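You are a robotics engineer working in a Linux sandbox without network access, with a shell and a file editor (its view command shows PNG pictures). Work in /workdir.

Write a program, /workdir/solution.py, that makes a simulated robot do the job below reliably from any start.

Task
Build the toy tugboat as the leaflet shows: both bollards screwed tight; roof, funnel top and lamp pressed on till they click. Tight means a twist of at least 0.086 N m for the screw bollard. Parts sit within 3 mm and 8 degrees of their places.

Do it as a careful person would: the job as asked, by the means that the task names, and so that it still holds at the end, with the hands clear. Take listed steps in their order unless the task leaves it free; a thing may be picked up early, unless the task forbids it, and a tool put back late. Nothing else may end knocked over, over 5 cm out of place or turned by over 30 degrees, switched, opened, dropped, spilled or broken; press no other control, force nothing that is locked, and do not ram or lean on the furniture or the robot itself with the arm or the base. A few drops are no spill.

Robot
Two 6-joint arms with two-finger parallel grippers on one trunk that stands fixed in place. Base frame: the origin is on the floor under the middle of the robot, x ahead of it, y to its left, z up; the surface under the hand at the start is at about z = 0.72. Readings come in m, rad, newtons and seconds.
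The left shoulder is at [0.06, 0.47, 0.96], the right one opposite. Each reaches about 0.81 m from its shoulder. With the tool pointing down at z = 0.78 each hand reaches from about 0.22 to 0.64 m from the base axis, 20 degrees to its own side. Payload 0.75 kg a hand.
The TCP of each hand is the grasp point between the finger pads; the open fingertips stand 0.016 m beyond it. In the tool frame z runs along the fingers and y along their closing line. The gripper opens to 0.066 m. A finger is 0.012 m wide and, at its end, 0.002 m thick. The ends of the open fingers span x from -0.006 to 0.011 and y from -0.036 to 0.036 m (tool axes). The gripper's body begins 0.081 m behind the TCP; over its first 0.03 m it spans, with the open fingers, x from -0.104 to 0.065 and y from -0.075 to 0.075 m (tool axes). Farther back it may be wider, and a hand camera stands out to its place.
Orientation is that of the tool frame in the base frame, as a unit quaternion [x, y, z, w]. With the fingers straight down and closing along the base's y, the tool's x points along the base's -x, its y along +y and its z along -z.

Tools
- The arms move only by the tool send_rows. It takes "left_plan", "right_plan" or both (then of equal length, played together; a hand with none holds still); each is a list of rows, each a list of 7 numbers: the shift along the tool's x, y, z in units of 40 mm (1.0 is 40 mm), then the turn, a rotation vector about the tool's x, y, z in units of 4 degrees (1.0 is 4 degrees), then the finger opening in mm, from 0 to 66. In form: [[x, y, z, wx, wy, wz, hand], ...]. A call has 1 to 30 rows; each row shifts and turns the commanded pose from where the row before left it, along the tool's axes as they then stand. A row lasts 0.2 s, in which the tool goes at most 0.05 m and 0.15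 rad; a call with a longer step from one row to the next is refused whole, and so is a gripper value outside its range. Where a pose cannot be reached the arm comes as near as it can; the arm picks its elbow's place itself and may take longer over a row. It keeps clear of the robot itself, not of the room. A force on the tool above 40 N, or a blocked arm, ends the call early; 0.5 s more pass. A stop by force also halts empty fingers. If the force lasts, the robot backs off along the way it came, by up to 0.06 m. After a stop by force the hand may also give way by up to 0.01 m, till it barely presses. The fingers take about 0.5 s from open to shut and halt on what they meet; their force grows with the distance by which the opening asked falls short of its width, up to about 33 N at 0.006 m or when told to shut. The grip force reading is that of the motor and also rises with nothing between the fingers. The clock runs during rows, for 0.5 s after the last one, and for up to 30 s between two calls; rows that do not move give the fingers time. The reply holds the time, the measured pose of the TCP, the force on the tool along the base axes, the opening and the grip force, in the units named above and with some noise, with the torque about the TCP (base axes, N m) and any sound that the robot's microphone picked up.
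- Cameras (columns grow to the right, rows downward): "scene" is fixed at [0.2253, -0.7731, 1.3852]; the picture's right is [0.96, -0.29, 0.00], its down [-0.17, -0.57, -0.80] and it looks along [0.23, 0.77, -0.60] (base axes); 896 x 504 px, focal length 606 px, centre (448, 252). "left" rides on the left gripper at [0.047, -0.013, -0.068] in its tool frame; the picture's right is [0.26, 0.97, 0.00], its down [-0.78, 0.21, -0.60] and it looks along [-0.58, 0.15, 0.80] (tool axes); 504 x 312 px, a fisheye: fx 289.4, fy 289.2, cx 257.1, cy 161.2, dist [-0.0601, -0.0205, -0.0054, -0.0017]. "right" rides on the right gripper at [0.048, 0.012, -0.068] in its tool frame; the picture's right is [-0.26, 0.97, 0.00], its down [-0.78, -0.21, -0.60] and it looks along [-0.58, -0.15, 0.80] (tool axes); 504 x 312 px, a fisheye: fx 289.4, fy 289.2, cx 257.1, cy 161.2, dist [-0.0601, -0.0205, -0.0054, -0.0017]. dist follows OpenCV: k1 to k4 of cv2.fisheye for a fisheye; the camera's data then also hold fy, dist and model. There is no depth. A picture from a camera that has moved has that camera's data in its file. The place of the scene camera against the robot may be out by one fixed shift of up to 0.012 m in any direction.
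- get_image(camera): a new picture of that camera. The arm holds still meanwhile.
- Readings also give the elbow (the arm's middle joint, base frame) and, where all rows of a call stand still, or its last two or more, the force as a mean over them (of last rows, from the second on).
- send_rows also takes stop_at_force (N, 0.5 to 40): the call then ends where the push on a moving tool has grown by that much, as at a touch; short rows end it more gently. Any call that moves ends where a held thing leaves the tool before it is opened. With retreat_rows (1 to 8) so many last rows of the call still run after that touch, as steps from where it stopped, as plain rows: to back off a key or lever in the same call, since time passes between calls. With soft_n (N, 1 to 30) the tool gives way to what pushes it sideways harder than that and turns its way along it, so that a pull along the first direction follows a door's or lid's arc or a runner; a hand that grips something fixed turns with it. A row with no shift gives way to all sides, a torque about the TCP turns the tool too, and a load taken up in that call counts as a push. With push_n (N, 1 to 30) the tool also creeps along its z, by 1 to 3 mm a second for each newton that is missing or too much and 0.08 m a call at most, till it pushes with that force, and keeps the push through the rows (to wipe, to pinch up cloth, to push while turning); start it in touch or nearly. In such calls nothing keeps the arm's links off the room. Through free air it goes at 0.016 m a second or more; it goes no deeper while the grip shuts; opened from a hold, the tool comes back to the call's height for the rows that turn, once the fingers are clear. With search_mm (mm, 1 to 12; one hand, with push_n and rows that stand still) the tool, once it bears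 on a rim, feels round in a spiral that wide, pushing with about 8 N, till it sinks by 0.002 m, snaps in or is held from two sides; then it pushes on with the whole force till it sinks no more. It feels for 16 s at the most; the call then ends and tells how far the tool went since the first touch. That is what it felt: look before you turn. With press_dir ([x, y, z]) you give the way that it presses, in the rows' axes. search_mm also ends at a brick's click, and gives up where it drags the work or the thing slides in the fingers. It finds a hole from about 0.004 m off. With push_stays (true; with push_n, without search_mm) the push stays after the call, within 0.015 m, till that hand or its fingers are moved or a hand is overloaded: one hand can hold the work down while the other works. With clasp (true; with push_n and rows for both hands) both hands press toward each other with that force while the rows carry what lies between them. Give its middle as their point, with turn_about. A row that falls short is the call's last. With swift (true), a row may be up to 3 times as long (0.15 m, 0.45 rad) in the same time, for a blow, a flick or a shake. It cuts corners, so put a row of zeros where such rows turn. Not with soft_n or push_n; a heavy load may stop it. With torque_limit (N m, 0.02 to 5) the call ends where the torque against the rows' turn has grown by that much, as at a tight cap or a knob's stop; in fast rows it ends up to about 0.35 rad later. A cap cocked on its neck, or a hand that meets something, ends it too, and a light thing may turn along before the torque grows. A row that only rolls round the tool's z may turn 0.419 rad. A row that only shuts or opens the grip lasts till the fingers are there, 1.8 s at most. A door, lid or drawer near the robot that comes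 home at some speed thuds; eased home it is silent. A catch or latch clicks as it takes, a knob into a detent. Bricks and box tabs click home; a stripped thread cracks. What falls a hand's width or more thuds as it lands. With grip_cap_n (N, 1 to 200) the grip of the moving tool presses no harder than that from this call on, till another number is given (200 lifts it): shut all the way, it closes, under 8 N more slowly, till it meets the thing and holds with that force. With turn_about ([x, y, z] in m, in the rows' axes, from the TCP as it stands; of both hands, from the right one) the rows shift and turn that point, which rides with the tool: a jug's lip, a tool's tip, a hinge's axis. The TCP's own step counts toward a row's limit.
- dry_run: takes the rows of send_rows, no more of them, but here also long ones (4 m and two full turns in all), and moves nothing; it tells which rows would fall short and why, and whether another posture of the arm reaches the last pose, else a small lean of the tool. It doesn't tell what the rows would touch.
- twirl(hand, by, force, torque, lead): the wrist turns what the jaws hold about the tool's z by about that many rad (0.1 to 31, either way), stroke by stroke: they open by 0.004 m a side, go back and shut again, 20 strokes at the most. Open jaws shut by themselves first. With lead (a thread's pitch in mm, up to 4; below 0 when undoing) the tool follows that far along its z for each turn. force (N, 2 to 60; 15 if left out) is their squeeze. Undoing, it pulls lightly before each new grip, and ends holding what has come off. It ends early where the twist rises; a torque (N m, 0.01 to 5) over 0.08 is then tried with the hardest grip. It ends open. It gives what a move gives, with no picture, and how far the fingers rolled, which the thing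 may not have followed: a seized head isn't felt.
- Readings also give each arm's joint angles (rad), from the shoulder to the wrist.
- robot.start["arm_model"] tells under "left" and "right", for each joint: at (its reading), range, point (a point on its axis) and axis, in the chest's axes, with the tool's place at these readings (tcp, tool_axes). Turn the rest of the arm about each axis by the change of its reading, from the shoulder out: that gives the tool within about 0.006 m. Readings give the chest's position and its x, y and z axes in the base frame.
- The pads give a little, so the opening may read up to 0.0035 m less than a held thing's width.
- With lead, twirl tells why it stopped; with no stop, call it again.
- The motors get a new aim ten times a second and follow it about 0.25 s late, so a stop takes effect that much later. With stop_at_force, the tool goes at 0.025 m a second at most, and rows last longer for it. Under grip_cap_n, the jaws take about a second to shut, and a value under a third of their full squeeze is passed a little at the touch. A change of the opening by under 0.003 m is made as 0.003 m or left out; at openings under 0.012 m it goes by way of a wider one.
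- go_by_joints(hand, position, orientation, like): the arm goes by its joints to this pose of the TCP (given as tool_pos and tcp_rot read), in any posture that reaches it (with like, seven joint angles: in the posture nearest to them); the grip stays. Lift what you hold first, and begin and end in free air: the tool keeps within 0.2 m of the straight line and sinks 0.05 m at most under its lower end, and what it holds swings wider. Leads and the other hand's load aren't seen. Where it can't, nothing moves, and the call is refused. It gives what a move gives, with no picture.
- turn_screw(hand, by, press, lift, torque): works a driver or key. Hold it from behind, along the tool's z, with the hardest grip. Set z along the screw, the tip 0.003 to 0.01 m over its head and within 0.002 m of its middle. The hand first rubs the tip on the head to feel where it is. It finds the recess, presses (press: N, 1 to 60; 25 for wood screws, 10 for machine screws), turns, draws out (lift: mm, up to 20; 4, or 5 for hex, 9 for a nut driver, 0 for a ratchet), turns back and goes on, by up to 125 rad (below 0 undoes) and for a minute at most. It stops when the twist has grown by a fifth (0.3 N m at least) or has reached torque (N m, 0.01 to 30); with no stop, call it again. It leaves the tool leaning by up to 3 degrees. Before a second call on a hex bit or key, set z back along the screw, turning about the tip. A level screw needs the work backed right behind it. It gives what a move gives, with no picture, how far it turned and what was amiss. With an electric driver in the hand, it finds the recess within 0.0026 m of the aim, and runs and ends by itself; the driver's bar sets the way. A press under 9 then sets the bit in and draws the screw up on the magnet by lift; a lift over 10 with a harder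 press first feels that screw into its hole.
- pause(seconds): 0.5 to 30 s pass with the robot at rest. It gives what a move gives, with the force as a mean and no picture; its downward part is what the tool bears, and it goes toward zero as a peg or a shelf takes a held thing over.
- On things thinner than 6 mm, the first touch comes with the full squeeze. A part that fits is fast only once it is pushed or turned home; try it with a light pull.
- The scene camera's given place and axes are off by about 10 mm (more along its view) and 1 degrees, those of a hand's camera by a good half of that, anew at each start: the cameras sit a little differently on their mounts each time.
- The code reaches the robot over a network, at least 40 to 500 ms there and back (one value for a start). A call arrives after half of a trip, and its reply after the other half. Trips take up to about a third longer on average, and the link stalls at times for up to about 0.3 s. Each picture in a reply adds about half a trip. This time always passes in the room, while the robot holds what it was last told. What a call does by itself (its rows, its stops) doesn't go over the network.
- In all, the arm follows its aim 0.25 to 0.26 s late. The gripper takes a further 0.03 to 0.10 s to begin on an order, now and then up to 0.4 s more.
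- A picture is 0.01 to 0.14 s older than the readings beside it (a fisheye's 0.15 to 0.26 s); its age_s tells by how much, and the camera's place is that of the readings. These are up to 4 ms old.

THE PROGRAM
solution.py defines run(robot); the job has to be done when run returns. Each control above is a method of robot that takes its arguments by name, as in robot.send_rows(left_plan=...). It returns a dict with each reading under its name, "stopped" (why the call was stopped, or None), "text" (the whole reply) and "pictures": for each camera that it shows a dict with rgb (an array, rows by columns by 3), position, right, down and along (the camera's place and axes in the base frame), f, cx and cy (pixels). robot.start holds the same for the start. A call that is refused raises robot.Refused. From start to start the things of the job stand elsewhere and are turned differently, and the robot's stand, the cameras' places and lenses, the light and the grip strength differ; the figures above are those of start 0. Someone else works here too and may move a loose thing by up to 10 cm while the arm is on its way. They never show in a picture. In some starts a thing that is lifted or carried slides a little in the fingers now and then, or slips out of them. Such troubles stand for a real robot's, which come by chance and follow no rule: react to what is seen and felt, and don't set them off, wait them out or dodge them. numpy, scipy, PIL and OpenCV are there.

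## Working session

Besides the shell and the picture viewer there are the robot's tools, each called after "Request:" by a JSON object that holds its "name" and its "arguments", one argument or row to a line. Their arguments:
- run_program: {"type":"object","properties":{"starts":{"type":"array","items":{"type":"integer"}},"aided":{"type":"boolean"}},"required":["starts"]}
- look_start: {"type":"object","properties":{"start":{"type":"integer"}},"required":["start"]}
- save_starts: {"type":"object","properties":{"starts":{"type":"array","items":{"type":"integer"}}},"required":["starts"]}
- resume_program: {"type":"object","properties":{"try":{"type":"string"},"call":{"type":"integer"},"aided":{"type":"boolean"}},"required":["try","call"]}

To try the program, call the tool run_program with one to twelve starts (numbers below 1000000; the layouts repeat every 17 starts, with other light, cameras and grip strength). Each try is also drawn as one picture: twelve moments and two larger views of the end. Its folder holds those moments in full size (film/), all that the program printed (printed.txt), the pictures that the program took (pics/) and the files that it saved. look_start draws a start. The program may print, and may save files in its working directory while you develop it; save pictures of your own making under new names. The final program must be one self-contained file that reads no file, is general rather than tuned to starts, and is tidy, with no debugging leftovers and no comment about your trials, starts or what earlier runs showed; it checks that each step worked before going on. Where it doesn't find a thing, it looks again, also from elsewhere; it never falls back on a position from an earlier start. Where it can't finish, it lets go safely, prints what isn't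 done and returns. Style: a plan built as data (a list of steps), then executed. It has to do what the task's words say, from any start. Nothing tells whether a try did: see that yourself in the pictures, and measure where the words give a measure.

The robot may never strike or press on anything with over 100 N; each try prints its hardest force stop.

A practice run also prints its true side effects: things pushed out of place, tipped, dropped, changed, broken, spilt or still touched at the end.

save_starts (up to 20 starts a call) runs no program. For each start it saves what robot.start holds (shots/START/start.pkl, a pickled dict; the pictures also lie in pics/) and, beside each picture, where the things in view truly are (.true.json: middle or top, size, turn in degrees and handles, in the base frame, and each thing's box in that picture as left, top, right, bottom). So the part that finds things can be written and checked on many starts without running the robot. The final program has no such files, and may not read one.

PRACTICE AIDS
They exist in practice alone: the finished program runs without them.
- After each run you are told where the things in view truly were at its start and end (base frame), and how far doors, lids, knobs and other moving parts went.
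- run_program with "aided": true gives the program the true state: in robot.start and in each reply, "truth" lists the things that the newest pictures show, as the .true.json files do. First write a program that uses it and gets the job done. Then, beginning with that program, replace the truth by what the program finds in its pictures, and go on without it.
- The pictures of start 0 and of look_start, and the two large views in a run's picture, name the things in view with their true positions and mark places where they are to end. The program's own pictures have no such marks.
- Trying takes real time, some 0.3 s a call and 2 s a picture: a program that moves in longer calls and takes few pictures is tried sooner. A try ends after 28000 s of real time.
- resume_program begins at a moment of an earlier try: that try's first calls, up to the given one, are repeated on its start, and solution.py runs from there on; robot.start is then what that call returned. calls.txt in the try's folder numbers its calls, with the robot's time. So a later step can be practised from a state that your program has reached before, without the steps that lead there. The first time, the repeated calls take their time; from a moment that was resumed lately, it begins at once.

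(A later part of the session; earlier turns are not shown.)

```bash
cd /workdir && cat src/bench.py
```

```text
from scene import *
# ---------------------------------------------------------------- what stands on the table

ROUGH = np.array([30 * MM, 30 * MM, 10 * MM, 0.04, 0.04, 0.3])
NEARBY = FLAT * (0.2, 0.2, 1, 1, 1, 0.3)
DRIFT = np.array([1.2 * MM] * 3 + [0.006] * 3)
OVERVIEWS = ((0.29, -5, 66), (0.33, 5, 30), (0.33, 5, 10), (0.38, 14, 66))
SURVEY = ((-0.1, 0.05), (0.07, 0.07), (0.04, 0.25), (-0.15, 0.25))
BOARD_IN_HULL = frame((-0.018, -0.06, 0))
UNKNOWN = Part(Kind("unknown", Shape().box((0, 800), (-600, 600), (0, 90), "table")), frame((0.1, 0, BOARD_TOP)))
SURE, FAIR, LIKELY = 0.9, 0.78, 0.68
NOTHING = np.zeros((0, 3))


def overlap(one, other):
    """Whether the middle of either part lies within the other."""
    inside = [carry(inverse(a.pose), b.middle) for a, b in ((one, other), (other, one))]
    return any(((point > part.shape.low - 2 * MM) & (point < part.shape.high + 2 * MM)).all()
               for point, part in zip(inside, (one, other)) if part.shape.radius < 0.1)


def play(part):
    """How far a part may stand from where it is thought to be."""
    turn = 0.35 * MM / part.shape.radius
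    if part.kind in (HULL, BOARD):
        return np.array([0.15 * MM] * 3 + [turn / 2] * 3)
    return np.array([0.5 * MM, 0.5 * MM, 0.3 * MM, turn, turn, turn]) * (1 if part.fitted else (1, 1, 0.7, 0.3, 0.3, 1))


def suspects(layers, shots, known, kind, rest, count, usual):
    """Places where parts of this kind may lie in this way, flat as usual or leaning on something, each with its merit."""
    on_end, found = abs(kind.rests[rest][2, 2]) > 0.9, []
    turns = (0, np.pi) if kind.repeats == 1 or not on_end else (0, QUARTER) if kind.repeats == 2 else (0,)
    for score, pose in layers.guesses(kind, rest, count + 6):
        if score < 0.1 or len(found) > count and sum(worth > SURE for worth, _ in found) >= count:
            break
        parts = [Part(kind, spun(pose, turn, carry(pose, kind.shape.middle))) for turn in turns]
        trials = [(merit(nearest(shots, part.middle, 5), known, part, NEARBY)[0], part) for part in parts]
        worth, part = max(trials, key=lambda trial: trial[0])
        if 0.3 < worth < 1.05 and not usual:
            leaning = Part(kind, part.pose)
            better = merit(nearest(shots, part.middle, 5), known, leaning, LEANING, (12, 8, 6, 5, 3, 2))[0] - 0.15
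            worth, part = (better, leaning) if better > worth else (worth, part)
        found.append((worth, part))
    return found


class Bench:
    """All that is known of the things on the table, and the moves that serve to look at them."""

    def __init__(self, link):
        self.arms, self.parts, self.missing = link.arms, [], list(KIT)
        self.hull, self.board, self.leads = None, None, []

    def loose(self, kind):
        return [part for part in self.parts if part.kind is kind and not part.fitted]

    def leaflet_foot(self, along):
        """How far ahead the leaflet may begin at some places along the table: behind the hull, and behind any part that lies there."""
        x, y = self.hull.pose[:2, 3] + (0.14, 0.05) if self.hull else (0.6, 0)
        foot = np.where(np.abs(along - y) < 0.3, x, 1.0)
        for part in self.parts:
            if not part.fitted and part.middle[0] > x - 0.025:
                foot = np.maximum(foot, (part.middle[0] + part.shape.radius + 0.015) * (np.abs(along - part.middle[1]) < 0.08))
        return foot

    def ground(self, *without, wary=False, coming=()):
        """The free space; a wary one also keeps above anything that has not been found."""
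        return Ground([part for part in self.parts if part not in without] + [UNKNOWN] * wary + list(coming), self.leaflet_foot)

    def travel(self, arm, joints, ground, load=NOTHING):
        """Take an arm, with the points of its load, to some joint angles; the other one makes way first."""
        other = self.arms[arm is self.arms[0]]
        if np.abs(other.joints - other.rest).max() > 0.1:
            self.park(other)
        self.go(arm, joints, ground, load)

    def climb(self, arm):
        """Raise an empty hand over all that may stand on the table unseen."""
        short = BOARD_TOP + UNKNOWN.shape.high[2] + 0.015 - carry(arm.pose, hand_points(arm, arm.opening))[:, 2].min()
        if short > 0.01:
            self.go(arm, raised(arm, arm.joints, arm.pose[2, 3] + short), self.ground())

    def park(self, arm):
        if self.missing:
            self.climb(arm)
        self.go(arm, arm.rest, self.ground(wary=bool(self.missing)))

    def go(self, arm, joints, ground, load=NOTHING):
        """Take an arm to some joint angles; fingers that are to open wider do so only at the end."""
        arm.trim, grip = np.eye(4), arm.grip
        points = np.concatenate([hand_points(arm, arm.opening if len(load) else min(grip, arm.opening)), load])
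        if np.abs(joints - arm.joints).max() > 2e-3:
            path = low_route(arm, ground, joints, points) if len(load) else None
            if path is None:
                stops = route(arm, ground, joints, points)
                path = np.concatenate([arm.path_to(a, b) for a, b in zip(stops, stops[1:])])
            else: note('  low route', len(path), np.array([arm.pose_at(q)[2, 3] - BOARD_TOP for q in path[::2]]) / MM)  #DEV
            arm.get_in_step()
            arm.grip = grip if grip < arm.opening + 3 * MM else arm.opening
            arm.follow(path, settle=2)
        arm.set_grip(grip)

    def look(self, arm, *doubtful, spread=DRIFT, host=None):
        """Take a picture, and correct the arm's reading by the parts in it that are not in doubt.

        The places of the boat and of the `host` are corrected too, and a loose part that is plainly not there counts as lost."""
        shot, poses = Shot(arm, arm.photograph()), {part: part.pose for part in self.parts}
        boat = [part for part in self.parts if part.fitted and part is not self.board]
        plays = {part: play(part) for part in self.parts if part not in doubtful}
        shares, motion = register(shot, self.parts, plays, boat, spread, (8, 4, 2))
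        shot.shares = {part: share for part, (share, count) in shares.items() if count >= 40}
        shot.moved = step_of(inverse(motion @ poses[host]) @ host.pose) if host else None  #DEV
        for part, pose in poses.items():
            part.pose = part.pose if part is host else motion @ pose if part in boat else pose
        shot.moved = shot.moved, 'boat', step_of(inverse(self.board.pose @ inverse(BOARD_IN_HULL)) @ self.hull.pose)[[0, 1, 5]] / (MM, MM, np.pi / 180)  #DEV
        arm.trim = shot.camera @ inverse(arm.mount) @ inverse(arm.pose) @ arm.trim
        shot.quality = np.median(list(shot.shares.values()) or [0])  #DEV
        if np.median(list(shot.shares.values()) or [0]) > 0.45:
            for part, share in shot.shares.items():
                if share < 0.2 and not part.fitted and agreement([shot], around(self.parts, part), part) < 0.12:
                    note('  audit', part.kind.name, share, shot)  #DEV
                    self.lose(part)
        return shot

    def visit(self, arm, target, distances):
        """Bring the camera before a spot from several sides in turn."""
        ground, eyes = self.ground(wary=True), []
        self.climb(arm)
        for distance in distances:
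            for further in (0.0, 0.04, 0.08, 0.13):
                joints = viewpoint(arm, ground, target, distance + further, eyes)
                if joints is not None:
                    arm.grip = WIDE_OPEN
                    self.travel(arm, joints, ground)
                    eyes.append((arm.pose @ arm.mount)[:3, 3])
                    yield
                    break

    def overview(self, arm, aside=0.0):
        shots = []
        for x, tilt, opening in OVERVIEWS:
            pose = frame((x, (aside - 0.03) * arm.mirror, 1.04), tool_turn(0, np.radians(tilt)))
            if not shots or np.abs(arm.joints_at(pose) - arm.joints).max() > 0.05:
                self.travel(arm, arm.joints_at(pose), self.ground(wary=True))
            arm.set_grip(opening * MM)
            shots.append(Shot(arm, arm.photograph()))
        return shots

    def find_big(self, kind, shots, layers):
        """Find the hull or the deck in pictures that do not yet agree with each other."""
        pose, trials = layers.guesses(kind, 0, 1)[0][1], []
        for turn in (0, np.pi):
            parts = [Part(kind, spun(pose, turn, pose[:3, 3])) for _ in shots]
            scores = [np.prod(fit([shot], [part], [part], ROUGH, (20, 14, 10, 6, 3, 2))) for shot, part in zip(shots, parts)]
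            trials.append((sum(scores), parts[np.argmax(scores)].pose))
        pose = max(trials, key=lambda trial: trial[0])[1]
        return Part(kind, frame((*pose[:2, 3], BOARD_TOP), rot_z(heading(pose))))

    def get_bearings(self, arm):
        """Calibrate an arm on the hull and the deck, from another place if they do not show well."""
        for aside in (0.0, -0.08, 0.06):
            arm.base, arm.zero = arm.shoulder.copy(), np.zeros(6)
            shots, parts = self.overview(arm, aside), self.parts
            if find_mount(arm, shots) < 0.5:
                continue
            if not parts:
                layers = Layers(shots, [], (0.1, -0.4), (0.75, 0.4), 4 * MM, BOARD_TOP)
                parts = [self.find_big(kind, shots, layers) for kind in (HULL, DECK_PLATE)]
            for shot in shots:
                align(shot, parts)
            if np.median(calibrate(shots, parts, [] if self.parts else parts, (20, 14, 10, 7, 5, 3))) > 0.45:
                self.parts, self.hull, self.hull.fitted = parts, parts[0], True
                return shots
        raise Setback("the hull and the deck do not show")

    def survey(self):
        """Look the whole table over with both hands, calibrating them on the way, and find the parts."""
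        self.parts, self.missing, self.hull, everything = [], list(KIT), None, []
        for arm in self.arms:
            shots = self.get_bearings(arm)
            for count, (ahead, aside) in enumerate(SURVEY):
                for _ in self.visit(arm, self.hull.pose[:3, 3] + (ahead, 0.015 - aside * arm.mirror, 0.01), (0.28, 0.22)):
                    shots.append(Shot(arm, arm.photograph()))
                    if count < 2:
                        align(shots[-1], self.parts)
                        calibrate(shots, self.parts, [], (10, 5))
            everything += shots
        calibrate(everything, self.parts, self.parts, (8, 5, 3))
        self.board = Part(BOARD, self.hull.pose @ BOARD_IN_HULL)
        self.board.fitted = True
        self.parts.append(self.board)
        middle = self.hull.pose[:2, 3]
        for usual in (True, False):
            doubtful = self.search(everything, middle - (0.3, 0.42), middle + (0.2, 0.45), SURE, usual)
        self.quality = calibrate(everything, self.parts, self.parts, (5, 3, 2))
        self.check(doubtful)
        self.seek(everywhere=True)

    def search(self, shots, low, high, least, usual=False):
        """Find missing parts in pictures of a patch of the table, lying as they usually do or in any way; gives the doubtful finds."""
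        if not self.missing or not shots:
            return []
        layers, doubtful = Layers(shots, self.parts, low, high, 2 * MM), []
        found = [suspect for kind in dict.fromkeys(self.missing) for rest in range(len(kind.rests))
                 if kind is not DECK_PLATE and (not usual or rest == (kind is LAMP))
                 for suspect in suspects(layers, shots, self.parts, kind, rest, self.missing.count(kind), usual)]
        if DECK_PLATE in self.missing:
            found.append(propped_deck(shots, self.parts, low, high))
        for worth, part in sorted(found, key=lambda suspect: -suspect[0]):
            if worth > LIKELY - 0.15 and part.kind in self.missing and not any(overlap(part, other) for other in self.parts + doubtful):
                if worth > least:
                    part.merit = worth  #DEV
                    note('  found', part.kind.name, worth, part.middle / MM, np.degrees(lean(part.pose)))  #DEV
                    self.add(part)
                else:
                    note('  doubtful', part.kind.name, worth, part.middle / MM, np.degrees(lean(part.pose)))  #DEV
                    doubtful.append(part)
        return doubtful

    def search_round(self, spot, reach, distances, least):
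        arms = self.arms[::1 if spot[1] < 0 else -1]
        for arm in arms:
            shots = [self.look(arm) for _ in self.visit(arm, spot, distances)]
            note('  seek', spot / MM, [kind.name for kind in self.missing], *shots)  #DEV
            if len(shots) > 1:
                return self.search(shots, spot[:2] - reach, spot[:2] + reach, least)
        return []

    def check(self, doubtful):
        """Take a close look at the likeliest of some doubtful finds."""
        for part in doubtful[:3]:
            if part.kind in self.missing:
                self.search_round(part.middle, part.shape.radius + 0.04, (0.2, 0.18, 0.18), FAIR)

    def seek(self, everywhere=False):
        """Look for the missing parts where they were last seen, and then, if asked, all over the table."""
        spots = [self.hull.pose[:3, 3] + (x, y, 0.01) for y in (0.1, -0.08, 0.29, -0.27) for x in (-0.13, 0.07)] * everywhere
        while self.missing and (self.leads or spots):
            self.check(self.search_round((self.leads or spots).pop(0), 0.15, (0.28, 0.24, 0.22), SURE))
        self.leads = []

    def add(self, part):
        self.missing.remove(part.kind)
        self.parts.append(part)

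    def lose(self, part, spot=None):
        """Forget where a part is, and note where to look for it first."""
        if part in self.parts:
            self.parts.remove(part)
            self.missing.append(part.kind)
            self.leads.append(np.append((part.middle if spot is None else spot)[:2], BOARD_TOP + 0.015))
```

```bash
cd /workdir && cat src/work.py
```

```text
from steps import *
# ---------------------------------------------------------------- picking and placing

STANDING = np.array([3 * MM, 0.4 * MM, 0.2 * MM, 0.012, 0.006, 0.012])
STEADY = np.array([0.3 * MM, 0.3 * MM, 0.4 * MM, 0.012, 0.008, 0.012])
SLIPPING = np.array([1 * MM, 0.3 * MM, 3 * MM, 0.012, 0.06, 0.012])
SLIPS = ((0, 0, 0), (0, 4, 0), (0, -4, 0), (3, 0, 0), (-3, 0, 0), (0, 0, 0.15), (0, 0, -0.15))
SEATED = np.array([1.5 * MM] * 3 + [0.03, 0.03, 0.05])
ON_STUD = np.array([0.7 * MM, 0.7 * MM, 4 * MM, 0.01, 0.01, 0.01])
STIFF, TIGHT, THREAD, SCREW_GRIP, SCREW_GAP = 0.13, 0.18, 1.25 * MM / (2 * np.pi), 20, 5 * MM
PRESSES = (8, 13, 18, 24, 30, 37, 45, 53)
OFFERS = level([(0, 0), (0, 0), (1.4, 0), (-1.4, 0), (0, 1.2), (0, -1.2), (0, 0), (2.6, 0), (-2.6, 0), (1.4, 1.4), (-1.4, -1.4)], 0) * MM
CENTRE, HOVER = np.zeros((1, 3)), 22 * MM


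class Hand:
    """The arm at work, the part that it holds, and the pose that it is steering for."""

    def __init__(self, bench):
        self.bench, self.arm, self.part = bench, None, None
        self.hold, self.width, self.share = np.eye(4), 0.0, 0.0
        self.goal, self.marks, self.owed = np.eye(4), CENTRE, 0.0

    @property
    def load(self):
        return carry(self.hold, self.part.shape.skin(5 * MM)) if self.part else NOTHING

    @property
    def points(self):
        return np.concatenate([hand_points(self.arm, self.width if self.part else self.arm.grip), self.load])

    @property
    def aside(self):
        return self.arm.offset(self.goal, self.marks)[0]

    @property
    def height(self):
        return self.arm.offset(self.goal, self.marks)[1]

    @property
    def emptied(self):
        return self.part is not None and self.arm.opening < self.width - 4 * MM

    def find_in_hand(self, shot, spread, starts):
        """The best fit of the held part from some starts, each a shift across the fingers, a shift down and a pitch."""
        tool, part = self.arm.pose, self.part
        pad = frame(carry(tool, PAD), tool_turn(np.arctan2(-tool[0, 1], tool[1, 1]), 0))
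        company, found = around(self.bench.parts, part), []
        for across, down, pitch in starts:
            start = pad @ frame((across * MM, 0, down * MM), rot_y(pitch)) @ inverse(pad) @ tool @ self.hold
            for part.pose in swivelled([shot], part, start):
                share = fit([shot], company, [part], spread, (8, 5, 3, 2) if len(starts) > 1 else (3, 2), pad, True)[0]
                moved = step_of(inverse(pad) @ part.pose @ inverse(tool @ self.hold) @ pad)
                found.append((share - 0.01 * np.linalg.norm(moved / (MM, MM, MM, 0.05, 0.05, 0.05)), inverse(tool) @ part.pose))
                found[-1] += (moved,)  #DEV
        note('    in hand', len(starts), *max(found, key=lambda trial: trial[0])[::2])  #DEV
        return max(found, key=lambda trial: trial[0])[:2]

    def look(self, *doubtful, **options):
        """Take a picture; a part in the hand is found anew in it, and counts as having slid only if that plainly shows."""
        arm, part = self.arm, self.part
        if not part:
            return self.bench.look(arm, *doubtful, **options)
        if self.emptied:
            raise Setback(f"the {part.kind.name} has slipped out")
        part.pose = arm.pose @ self.hold
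        shot = self.bench.look(arm, part, *doubtful, **options)
        if not self.share:
            self.share, self.hold = self.find_in_hand(shot, STANDING, [(across, 0, 0) for across in (0, -2.5, 2.5)])
        else:
            share, hold = self.find_in_hand(shot, STEADY, [(0, 0, 0)])
            if share < max(self.share - 0.12, 0.4):
                better, slid = self.find_in_hand(shot, SLIPPING, SLIPS)
                before, after = (shot.picture.project(carry(inverse(arm.mount) @ each, part.shape.vertices)) for each in (hold, slid))
                note('    slid?', better - share, np.linalg.norm(after - before, axis=1).mean())  #DEV
                if better > share + 0.05 and np.linalg.norm(after - before, axis=1).mean() > 4:
                    hold = slid
            self.hold = hold
        part.pose = arm.pose @ self.hold
        note('  look', shot.quality, 'trim', step_of(inverse(arm.pose) @ arm.trim @ arm.pose), 'host', shot.moved, shot)  #DEV
        return shot

    def confirm(self, part, spread=NEARBY * (0.5, 0.5, 1, 1, 1, 0.3)):
        """See that a part is where it is thought to be, and correct its place."""
        before = part.pose  #DEV
        shot = self.look(part)
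        worth, count = merit([shot], self.bench.parts, part, spread, (12, 8, 5, 3, 2))
        note('  look', shot.quality, 'trim', step_of(inverse(self.arm.pose) @ self.arm.trim @ self.arm.pose), 'part', (worth, count), step_of(inverse(before) @ part.pose), shot.moved, shot)  #DEV
        if worth < LIKELY and count > 25:
            self.bench.lose(part)
            raise Setback(f"the {part.kind.name} is not where it was")

    def face(self, part, *eyes):
        """Bring a camera before a part, from another side than some eyes; tells whether one can get there."""
        ground = self.bench.ground()
        for arm in (self.arm, *self.bench.arms):
            joints = arm and viewpoint(arm, ground, part.middle, max(0.16, 1.5 * part.shape.radius), eyes, 0.85)
            if joints is not None:
                self.arm, arm.grip = arm, WIDE_OPEN
                self.bench.travel(arm, joints, ground)
                return True
        return False

    def sits(self, part, place, short, above=0.0):
        """Find a part that is in its place, `short` of it or where it was left; tells whether it sits, or is up to `above` higher."""
        bench, left, shots = self.bench, part.pose, [self.look(part)]
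        for slack in (1.0, 1.4):
            seat, trials = place(), []
            for part.pose in (*swivelled(shots, part, seat), lifted(seat, short), left):
                trials.append((merit(shots, bench.parts, part, SEATED)[0], part.pose))
            worth, part.pose = max(trials, key=lambda trial: trial[0])
            aside, height, turn = part.misfit(seat)
            note('  sits?', np.array([t[0] for t in trials]) * 100, aside / MM, height / MM, np.degrees(turn), shots[-1].moved, shots[-1])  #DEV
            if worth * slack > 0.8 and max(aside, height - above, -height) < 1.8 * MM * slack and turn < 0.07 * slack:
                return True
            if slack == 1 and self.face(part, shots[0].camera[:3, 3]):
                shots.append(self.look(part))
        if worth < LIKELY:
            bench.lose(part)
        return False

    def clearance(self, goal, ground, least):
        """How far above a pose the hand and its load are clear of everything, as far as the arm reaches."""
        heights = np.arange(least, 0.12, 0.005)
        poses = np.array([lifted(goal, height) for height in heights])
        count = max(int(np.cumprod(self.arm.reaches(poses)).sum()), 1)
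        return heights[ground.room(poses[:count], self.points).argmax()]

    def vantage(self, goal, ground, height):
        """A pose above the goal, drawn back so that the camera sees where the fingers are going."""
        above, tilt = lifted(goal, height), np.pi - lean(goal)
        backward = unit(-goal[:3, 2] * (1, 1, 0)) * min(height * np.tan(max(tilt - 0.25, 0)), 0.04) * (goal[2, 0] < 0)
        for share in (1, 0.5):
            poses = np.array([shifted(above, backward * share * k) for k in (0, 0.5, 1)])
            room = ground.room(poses, self.points)
            if self.arm.reaches(poses).all() and room.min() == room[0]:
                return poses[-1]
        return above

    def opening_for(self, pose, width, ground):
        """The opening that leaves the fingers about as much room on their outer sides as toward a part between them."""
        openings = np.minimum(width + 2 * np.array([2.5, 4, 6, 8]) * MM, WIDE_OPEN)
        rooms = [ground.room(pose[None], paired(FINGER_POINTS, opening))[0] for opening in openings]
        return openings[np.minimum((openings - width) / 2, np.array([0, 1, 2, 3, 5, 8, 8])[rooms] * MM).argmax()]

    def approach(self, goal, least):
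        """Go to where the camera sees a goal from above; gives the height over the goal."""
        ground = self.bench.ground(self.part)
        height = self.clearance(goal, ground, least)
        joints = self.arm.joints_at(self.vantage(goal, ground, height))
        if not np.isfinite(joints).all():
            raise Setback(f"the {self.arm.side} arm is too short")
        self.bench.travel(self.arm, joints, ground, self.load)
        return height

    def come_down(self, goal, marks, start, end):
        """Go over the goal at one height and straight down to another."""
        self.goal, self.marks, self.owed = goal, marks, 0.0
        self.arm.follow(self.arm.lines(lifted(goal, start), lifted(goal, end)), settle=3 if self.part else 1)

    def steer(self, drop=0.0, circle=0.0):
        """Steer for the goal, and keep count of how far the arm has fallen short on its way down: that is how hard it pushes."""
        before = self.height
        self.arm.steer(self.goal, self.marks, drop, circle)
        sunk = max(before - self.height, 0)
        self.owed = max(drop - sunk + self.owed * (sunk < max(0.6 * drop, 1.5 * MM)), 0)
        note('    steer', drop / MM, circle / MM, (carry(self.arm.pose, self.marks) - carry(self.goal, self.marks)).mean(0) / MM, self.aside / MM, 'owed', self.owed / MM, 'F', self.arm.force)  #DEV

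    def centre(self, within, times=3):
        for _ in range(times):
            if self.aside > within:
                self.steer()

    def lower(self, height, give=5 * MM, stride=10 * MM, guided=-1.0):
        """Go down till the marks are at a height over their places, or till the arm is held up by `give`.

        Below the height `guided` the seat leads the part, and the goal gives way to it."""
        before = self.height
        for _ in range(40):
            gap, sunk, before = self.height - height, before - self.height, self.height
            if gap < 0.7 * MM or self.owed > give + (sunk > 2 * MM) * (stride - give - 1.5 * MM):
                break
            self.steer(np.clip(gap - self.owed, 1.5 * MM, stride - self.owed))
            if self.height < guided:
                self.goal = shifted(self.goal, (carry(self.arm.pose, self.marks) - carry(self.goal, self.marks)).mean(0) * (0.3, 0.3, 0))

    def rise(self, least=25 * MM):
        """Go straight up till all is clear, and back to where the place just left shows."""
        arm, start, ground = self.arm, self.arm.pose, self.bench.ground(self.part)
        height = self.clearance(start, ground, least)
        try:
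            path = arm.lines(lifted(start, height), self.vantage(start, ground, height), pace=0.7)
        except Setback:
            path = arm.path_to(arm.joints, raised(arm, arm.joints, start[2, 3] + height), 0.5)
        arm.follow(path, free=False, settle=0 if self.part else 2)

    def close_on(self, move):
        """Bring the fingers down beside a part and shut them on it; by a lying pennant they go right down to its flag."""
        arm, part = move.arm, move.part
        self.arm, arm.grip = arm, self.opening_for(part.pose @ move.tool, move.width, self.bench.ground(part))
        height = self.approach(part.pose @ move.tool, PICK_RISE)
        self.confirm(part)
        goal = part.pose @ move.tool
        arm.shunned.append(goal)
        self.come_down(goal, PAD + np.outer((-0.5, 0.5), (0, move.width, 0)), height, min(part.top - carry(goal, PAD)[2] + 8 * MM, height - 10 * MM))
        self.centre(max((arm.grip - move.width) / 4, 1.5 * MM))
        self.lower(-MM if part.kind is PENNANT and not part.upright else MM)
        self.centre(1.5 * MM, 1)
        if self.height > 3 * MM:
            raise Setback(f"the fingers did not get down beside the {part.kind.name}")
        arm.set_grip(0, grip_cap_n=200)
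        note('  gripped', arm.opening / MM, move.width / MM, self.aside / MM, self.height / MM)  #DEV
        if not -5 * MM < arm.opening - move.width < 2 * MM:
            raise Setback(f"the fingers did not close on the {part.kind.name}")

    def take(self, move):
        """Grip a part, see how it sits in the fingers, and lift it."""
        self.close_on(move)
        miss = step_of(frame(-PAD) @ inverse(self.arm.pose) @ self.goal @ frame(PAD)) * (1, 0, 1, 0, 1, 0)
        self.part, self.width, self.share = move.part, self.arm.opening + MM, 0.0
        self.hold = frame(PAD) @ nudge(miss) @ frame(-PAD) @ inverse(move.tool)
        self.look(spread=DRIFT / 2)
        self.rise(PICK_RISE)
        self.arm.shunned.pop()

    def turn_back(self, part, seat):
        """Turn a part that has swivelled in its seat toward its proper heading, without lifting it."""
        move, share = plan_turn(self.bench, part, seat)
        self.close_on(move)
        arm, angle, axis = self.arm, wrap(heading(seat) - heading(part.pose)) * share, part.pose[:3, 3]
        note('  turn back', np.degrees(angle), share, move.toll)  #DEV
        self.goal, part.pose = spun(arm.pose, angle, axis), spun(part.pose, angle, axis)
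        arm.follow(arm.lines(spun(arm.pose, angle / 2, axis), self.goal), free=False, settle=2)
        arm.ease_off()
        arm.set_grip(self.opening_for(arm.pose, move.width, self.bench.ground(part)))
        self.rise()
        arm.shunned.pop()

    @property
    def grips(self):
        return Grips(self.part.kind, [(inverse(self.hold), self.width, 0)])

    def bring(self, place, depth, marks, host=None):
        """Hold the part just over its place; gives a function that takes aim anew from a fresh picture."""
        station = Station([self.arm], self.grips, place(), depth + HOVER, RELEASE_GAP).among(self.bench.ground(self.part))
        if not np.isfinite(station.least.min()):
            raise Setback(f"the {self.part.kind.name} cannot be placed as it is held")
        twin = station.best_twin(0, 0)

        def take_aim(spread=DRIFT / 2):
            self.look(spread=spread, host=host)
            self.goal, self.marks = place() @ twin @ inverse(self.hold), carry(self.hold @ inverse(twin), marks)

        height = self.approach(place() @ twin @ inverse(self.hold), depth + HOVER)
        take_aim(DRIFT)
        self.come_down(self.goal, self.marks, height, depth + 9 * MM)
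        take_aim()
        return take_aim

    def insert(self, step, take_aim):
        """Lower the part into its seat, feeling round for the way in wherever it is held up; tells whether it went in."""
        self.centre(1.2 * MM)
        self.lower(step.depth + 3 * MM)
        self.centre(1.0 * MM, 1)
        for count in range(step.circles + 1):
            if count:
                if count % 3 == 0:
                    take_aim()
                self.steer(max(4.5 * MM - self.owed, MM * (self.owed < 7 * MM)), min(2 + count, 7) * MM)
            self.lower(step.rests - 3 * MM, 3 * MM, 5 * MM, step.depth - 3 * MM)
            if self.height < step.rests + (min(2.5 * MM, (step.depth - step.rests) / 2) if count else 0.7 * MM):
                return self.aside < 6 * MM
        return False

    def press(self):
        """Push the part down ever harder, till it clicks."""
        arm, clicks, start = self.arm, self.arm.link.clicks, self.arm.pose
        for force in PRESSES:
            arm.push(start, self.marks.mean(0), force)
            note('  press', force, self.height / MM, self.aside / MM, arm.force, str({k: v for k, v in arm.link.reply.items() if not k.startswith(('left', 'right', 'chest', 'pictures', 'text', 'truth', 'clock', 'stopped'))}))  #DEV
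            if arm.link.clicks > clicks or self.height < -6 * MM:
                break

    def put(self, step, place, host):
        """Put the held part in its place and, if that is asked, press it on; tells whether all went well.

        A part that is held up on its way in is lifted, and offered again a little to one side."""
        arm, clicks, take_aim = self.arm, self.arm.link.clicks, self.bring(place, step.depth, step.marks, host)
        offers, presses = OFFERS[:4] if step.circles else OFFERS, 0
        for count, offer in enumerate(offers):
            if count:
                arm.ease_off()
                self.come_down(self.goal, self.marks, step.depth + 8 * MM, step.depth + 8 * MM)
                take_aim()
                self.goal = shifted(self.goal, rot_z(heading(self.goal)) @ offer)
            went_in = self.insert(step, take_aim)
            if step.fasten == "press":
                if arm.link.clicks == clicks and self.height < step.rests + 3.2 * MM and self.aside < 4 * MM:
                    self.press()
                    presses += 1
                went_in = arm.link.clicks > clicks
            note('  put', went_in, self.height / MM, self.aside / MM)  #DEV
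            if went_in or presses > 1 or step.fasten != "press" and self.height < step.depth - 4 * MM and self.aside < 4 * MM:
                return went_in
        arm.shunned.append(self.goal)
        raise Setback(f"the {self.part.kind.name} did not go in")

    def let_go(self):
        arm, part = self.arm, self.part
        arm.ease_off()
        part.pose, self.part = arm.pose @ self.hold, None
        arm.set_grip(self.opening_for(arm.pose, self.width, self.bench.ground(part)))
        note('  opened', arm.opening / MM, arm.grip / MM, (arm.pose @ self.hold - part.pose)[:3, 3] / MM)  #DEV
        self.rise()

    def set_down(self, pose):
        part = self.part
        self.bring(lambda: pose, 0.0, CENTRE)
        self.lower(-3 * MM, 2.5 * MM, 5 * MM)
        if self.height > 4.5 * MM:
            raise Setback(f"something is in the way of the {part.kind.name}")
        self.let_go()
        resting = self.goal @ self.hold
        part.pose = shifted(resting, (part.middle - carry(resting, part.shape.middle)) * (1, 1, 0))
        self.confirm(part)

    def put_away(self):
        """Put the held part on a free spot of the board, upright if the grip allows it."""
        part, here = self.part, self.arm.pose[:3, 3]
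        for rests in (part.kind.rests[:1], part.kind.rests[1:]):
            spot = best_spot(self.bench, self.bench.ground(part), self.grips, [self.arm], rests,
                             lambda spot: spot.least.min() + 10 * np.linalg.norm(spot.pose[:3, 3] - here))
            if spot is not None:
                return self.set_down(spot.pose)
        self.goal, self.marks, self.owed = lifted(self.arm.pose, -0.3), PAD[None], 0.0
        self.lower(0.0, 3 * MM, 8 * MM)
        self.let_go()
        self.bench.lose(part)

    def recover(self):
        """After a setback: get clear of the work, with an empty hand."""
        arm = self.arm
        if arm is None:
            return
        arm.ease_off()
        if self.emptied:
            self.bench.lose(self.part, carry(arm.pose, PAD))
            self.part = None
        if not self.part and arm.grip == 0:
            arm.set_grip(arm.opening + 6 * MM)
        if self.bench.ground(self.part).room(arm.pose[None], self.points)[0] < AMPLE:
            self.rise()
        if self.part:
            self.put_away()

    def push(self, part, stroke):
        """Move a part along the board with a fingertip, without bearing down on it, and find it again."""
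        arm, before, count = stroke.arm, part.middle, int(np.linalg.norm(stroke.shift) / (8 * MM)) + 1
        self.arm, arm.grip = arm, stroke.opening
        height = self.approach(stroke.tool, PICK_RISE)
        self.confirm(part)
        arm.shunned.append(stroke.tool)
        self.come_down(shifted(stroke.tool, part.middle - before), stroke.tip[None], height, stroke.depth + 8 * MM)
        self.centre(1.2 * MM)
        self.lower(0.0)
        if self.height > 3 * MM:
            raise Setback(f"the finger did not get down to the {part.kind.name}")
        for ahead in [stroke.shift / count] * count + [0]:
            self.goal = shifted(self.goal, ahead)
            self.steer(min(self.height, 5 * MM - self.owed))
        note('  pushed', self.height / MM, self.aside / MM, arm.force)  #DEV
        self.bench.lose(part, part.middle + stroke.shift)
        self.rise(PICK_RISE)
        self.bench.seek()
        if all(np.linalg.norm(other.middle - part.middle) > 5 * MM for other in self.bench.loose(part.kind)):
            arm.shunned.pop()

    def screw(self, part, seat):
        """Turn a bollard down its stud stroke by stroke till the twist rises, and then on till it reads TIGHT."""
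        pinch = part.kind.pinches[0]
        opening = pinch.width + 2 * SCREW_GAP
        arm, swing = plan_swing(self.bench.arms, self.bench.ground(part), carry(seat, pinch.point), opening)
        self.arm, arm.grip = arm, opening
        arm.shunned.append(swing[0])
        height = self.approach(swing[0], PICK_RISE)
        self.confirm(part, ON_STUD)
        to_go, stiff, squeeze = max(part.pose[2, 3] - seat[2, 3], 0) / THREAD, False, SCREW_GRIP
        note('  screw', arm.side, len(swing), np.degrees(np.arccos(-swing[0][2, 2])), step_of(inverse(seat) @ part.pose), 'to go', to_go)  #DEV
        swing[:, :2, 3] += part.pose[:2, 3] - seat[:2, 3]
        self.come_down(swing[0], PAD[None], height, to_go * THREAD + 15 * MM)
        self.centre(1.5 * MM)
        for _ in range(int((to_go + 5 * np.pi) / (len(swing) - 1) / SWING_STEP) + 5):
            poses = lifted(swing[:4] if stiff else swing, max(to_go - 1, 0) * THREAD)
            self.goal, self.owed = poses[0], 0.0
            self.lower(2 * MM)
            self.centre(2 * MM, 2)
            arm.set_grip(0, grip_cap_n=squeeze)
            if abs(arm.opening - pinch.width) > 2.5 * MM or self.height > 4.5 * MM:
                raise Setback("the fingers did not close on the bollard")
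            poses = lifted(poses, min(self.height, 0))
            stopped = arm.turn(poses[1:], **{} if stiff else {"torque_limit": STIFF})
            at = np.linalg.norm(poses[:, :3, :3] - arm.pose[:3, :3], axis=(1, 2)).argmin()
            to_go, twist = to_go - at * SWING_STEP, arm.twist
            note('    stroke', at, 'to go', to_go, stopped, arm.twist, np.array(arm.offset(poses[at], self.marks)) / MM, arm.opening / MM, arm.force, 'TEST' * bool(stiff), str(arm.link.reply.get('heard')))  #DEV
            arm.ease_off()
            arm.set_grip(opening)
            arm.get_in_step()
            part.pose = lifted(seat, max(to_go, 0) * THREAD)
            if stiff and twist > TIGHT:
                arm.shunned.pop()
                return self.rise()
            if stiff and twist > STIFF:
                squeeze = min(squeeze + 3, SCREW_GRIP + 9)
            stiff = stopped or twist > STIFF
            arm.follow(arm.joints_at(poses[list(range(at, -1, -1)) + [0]]), free=False)
        raise Setback("the bollard did not come tight")
```

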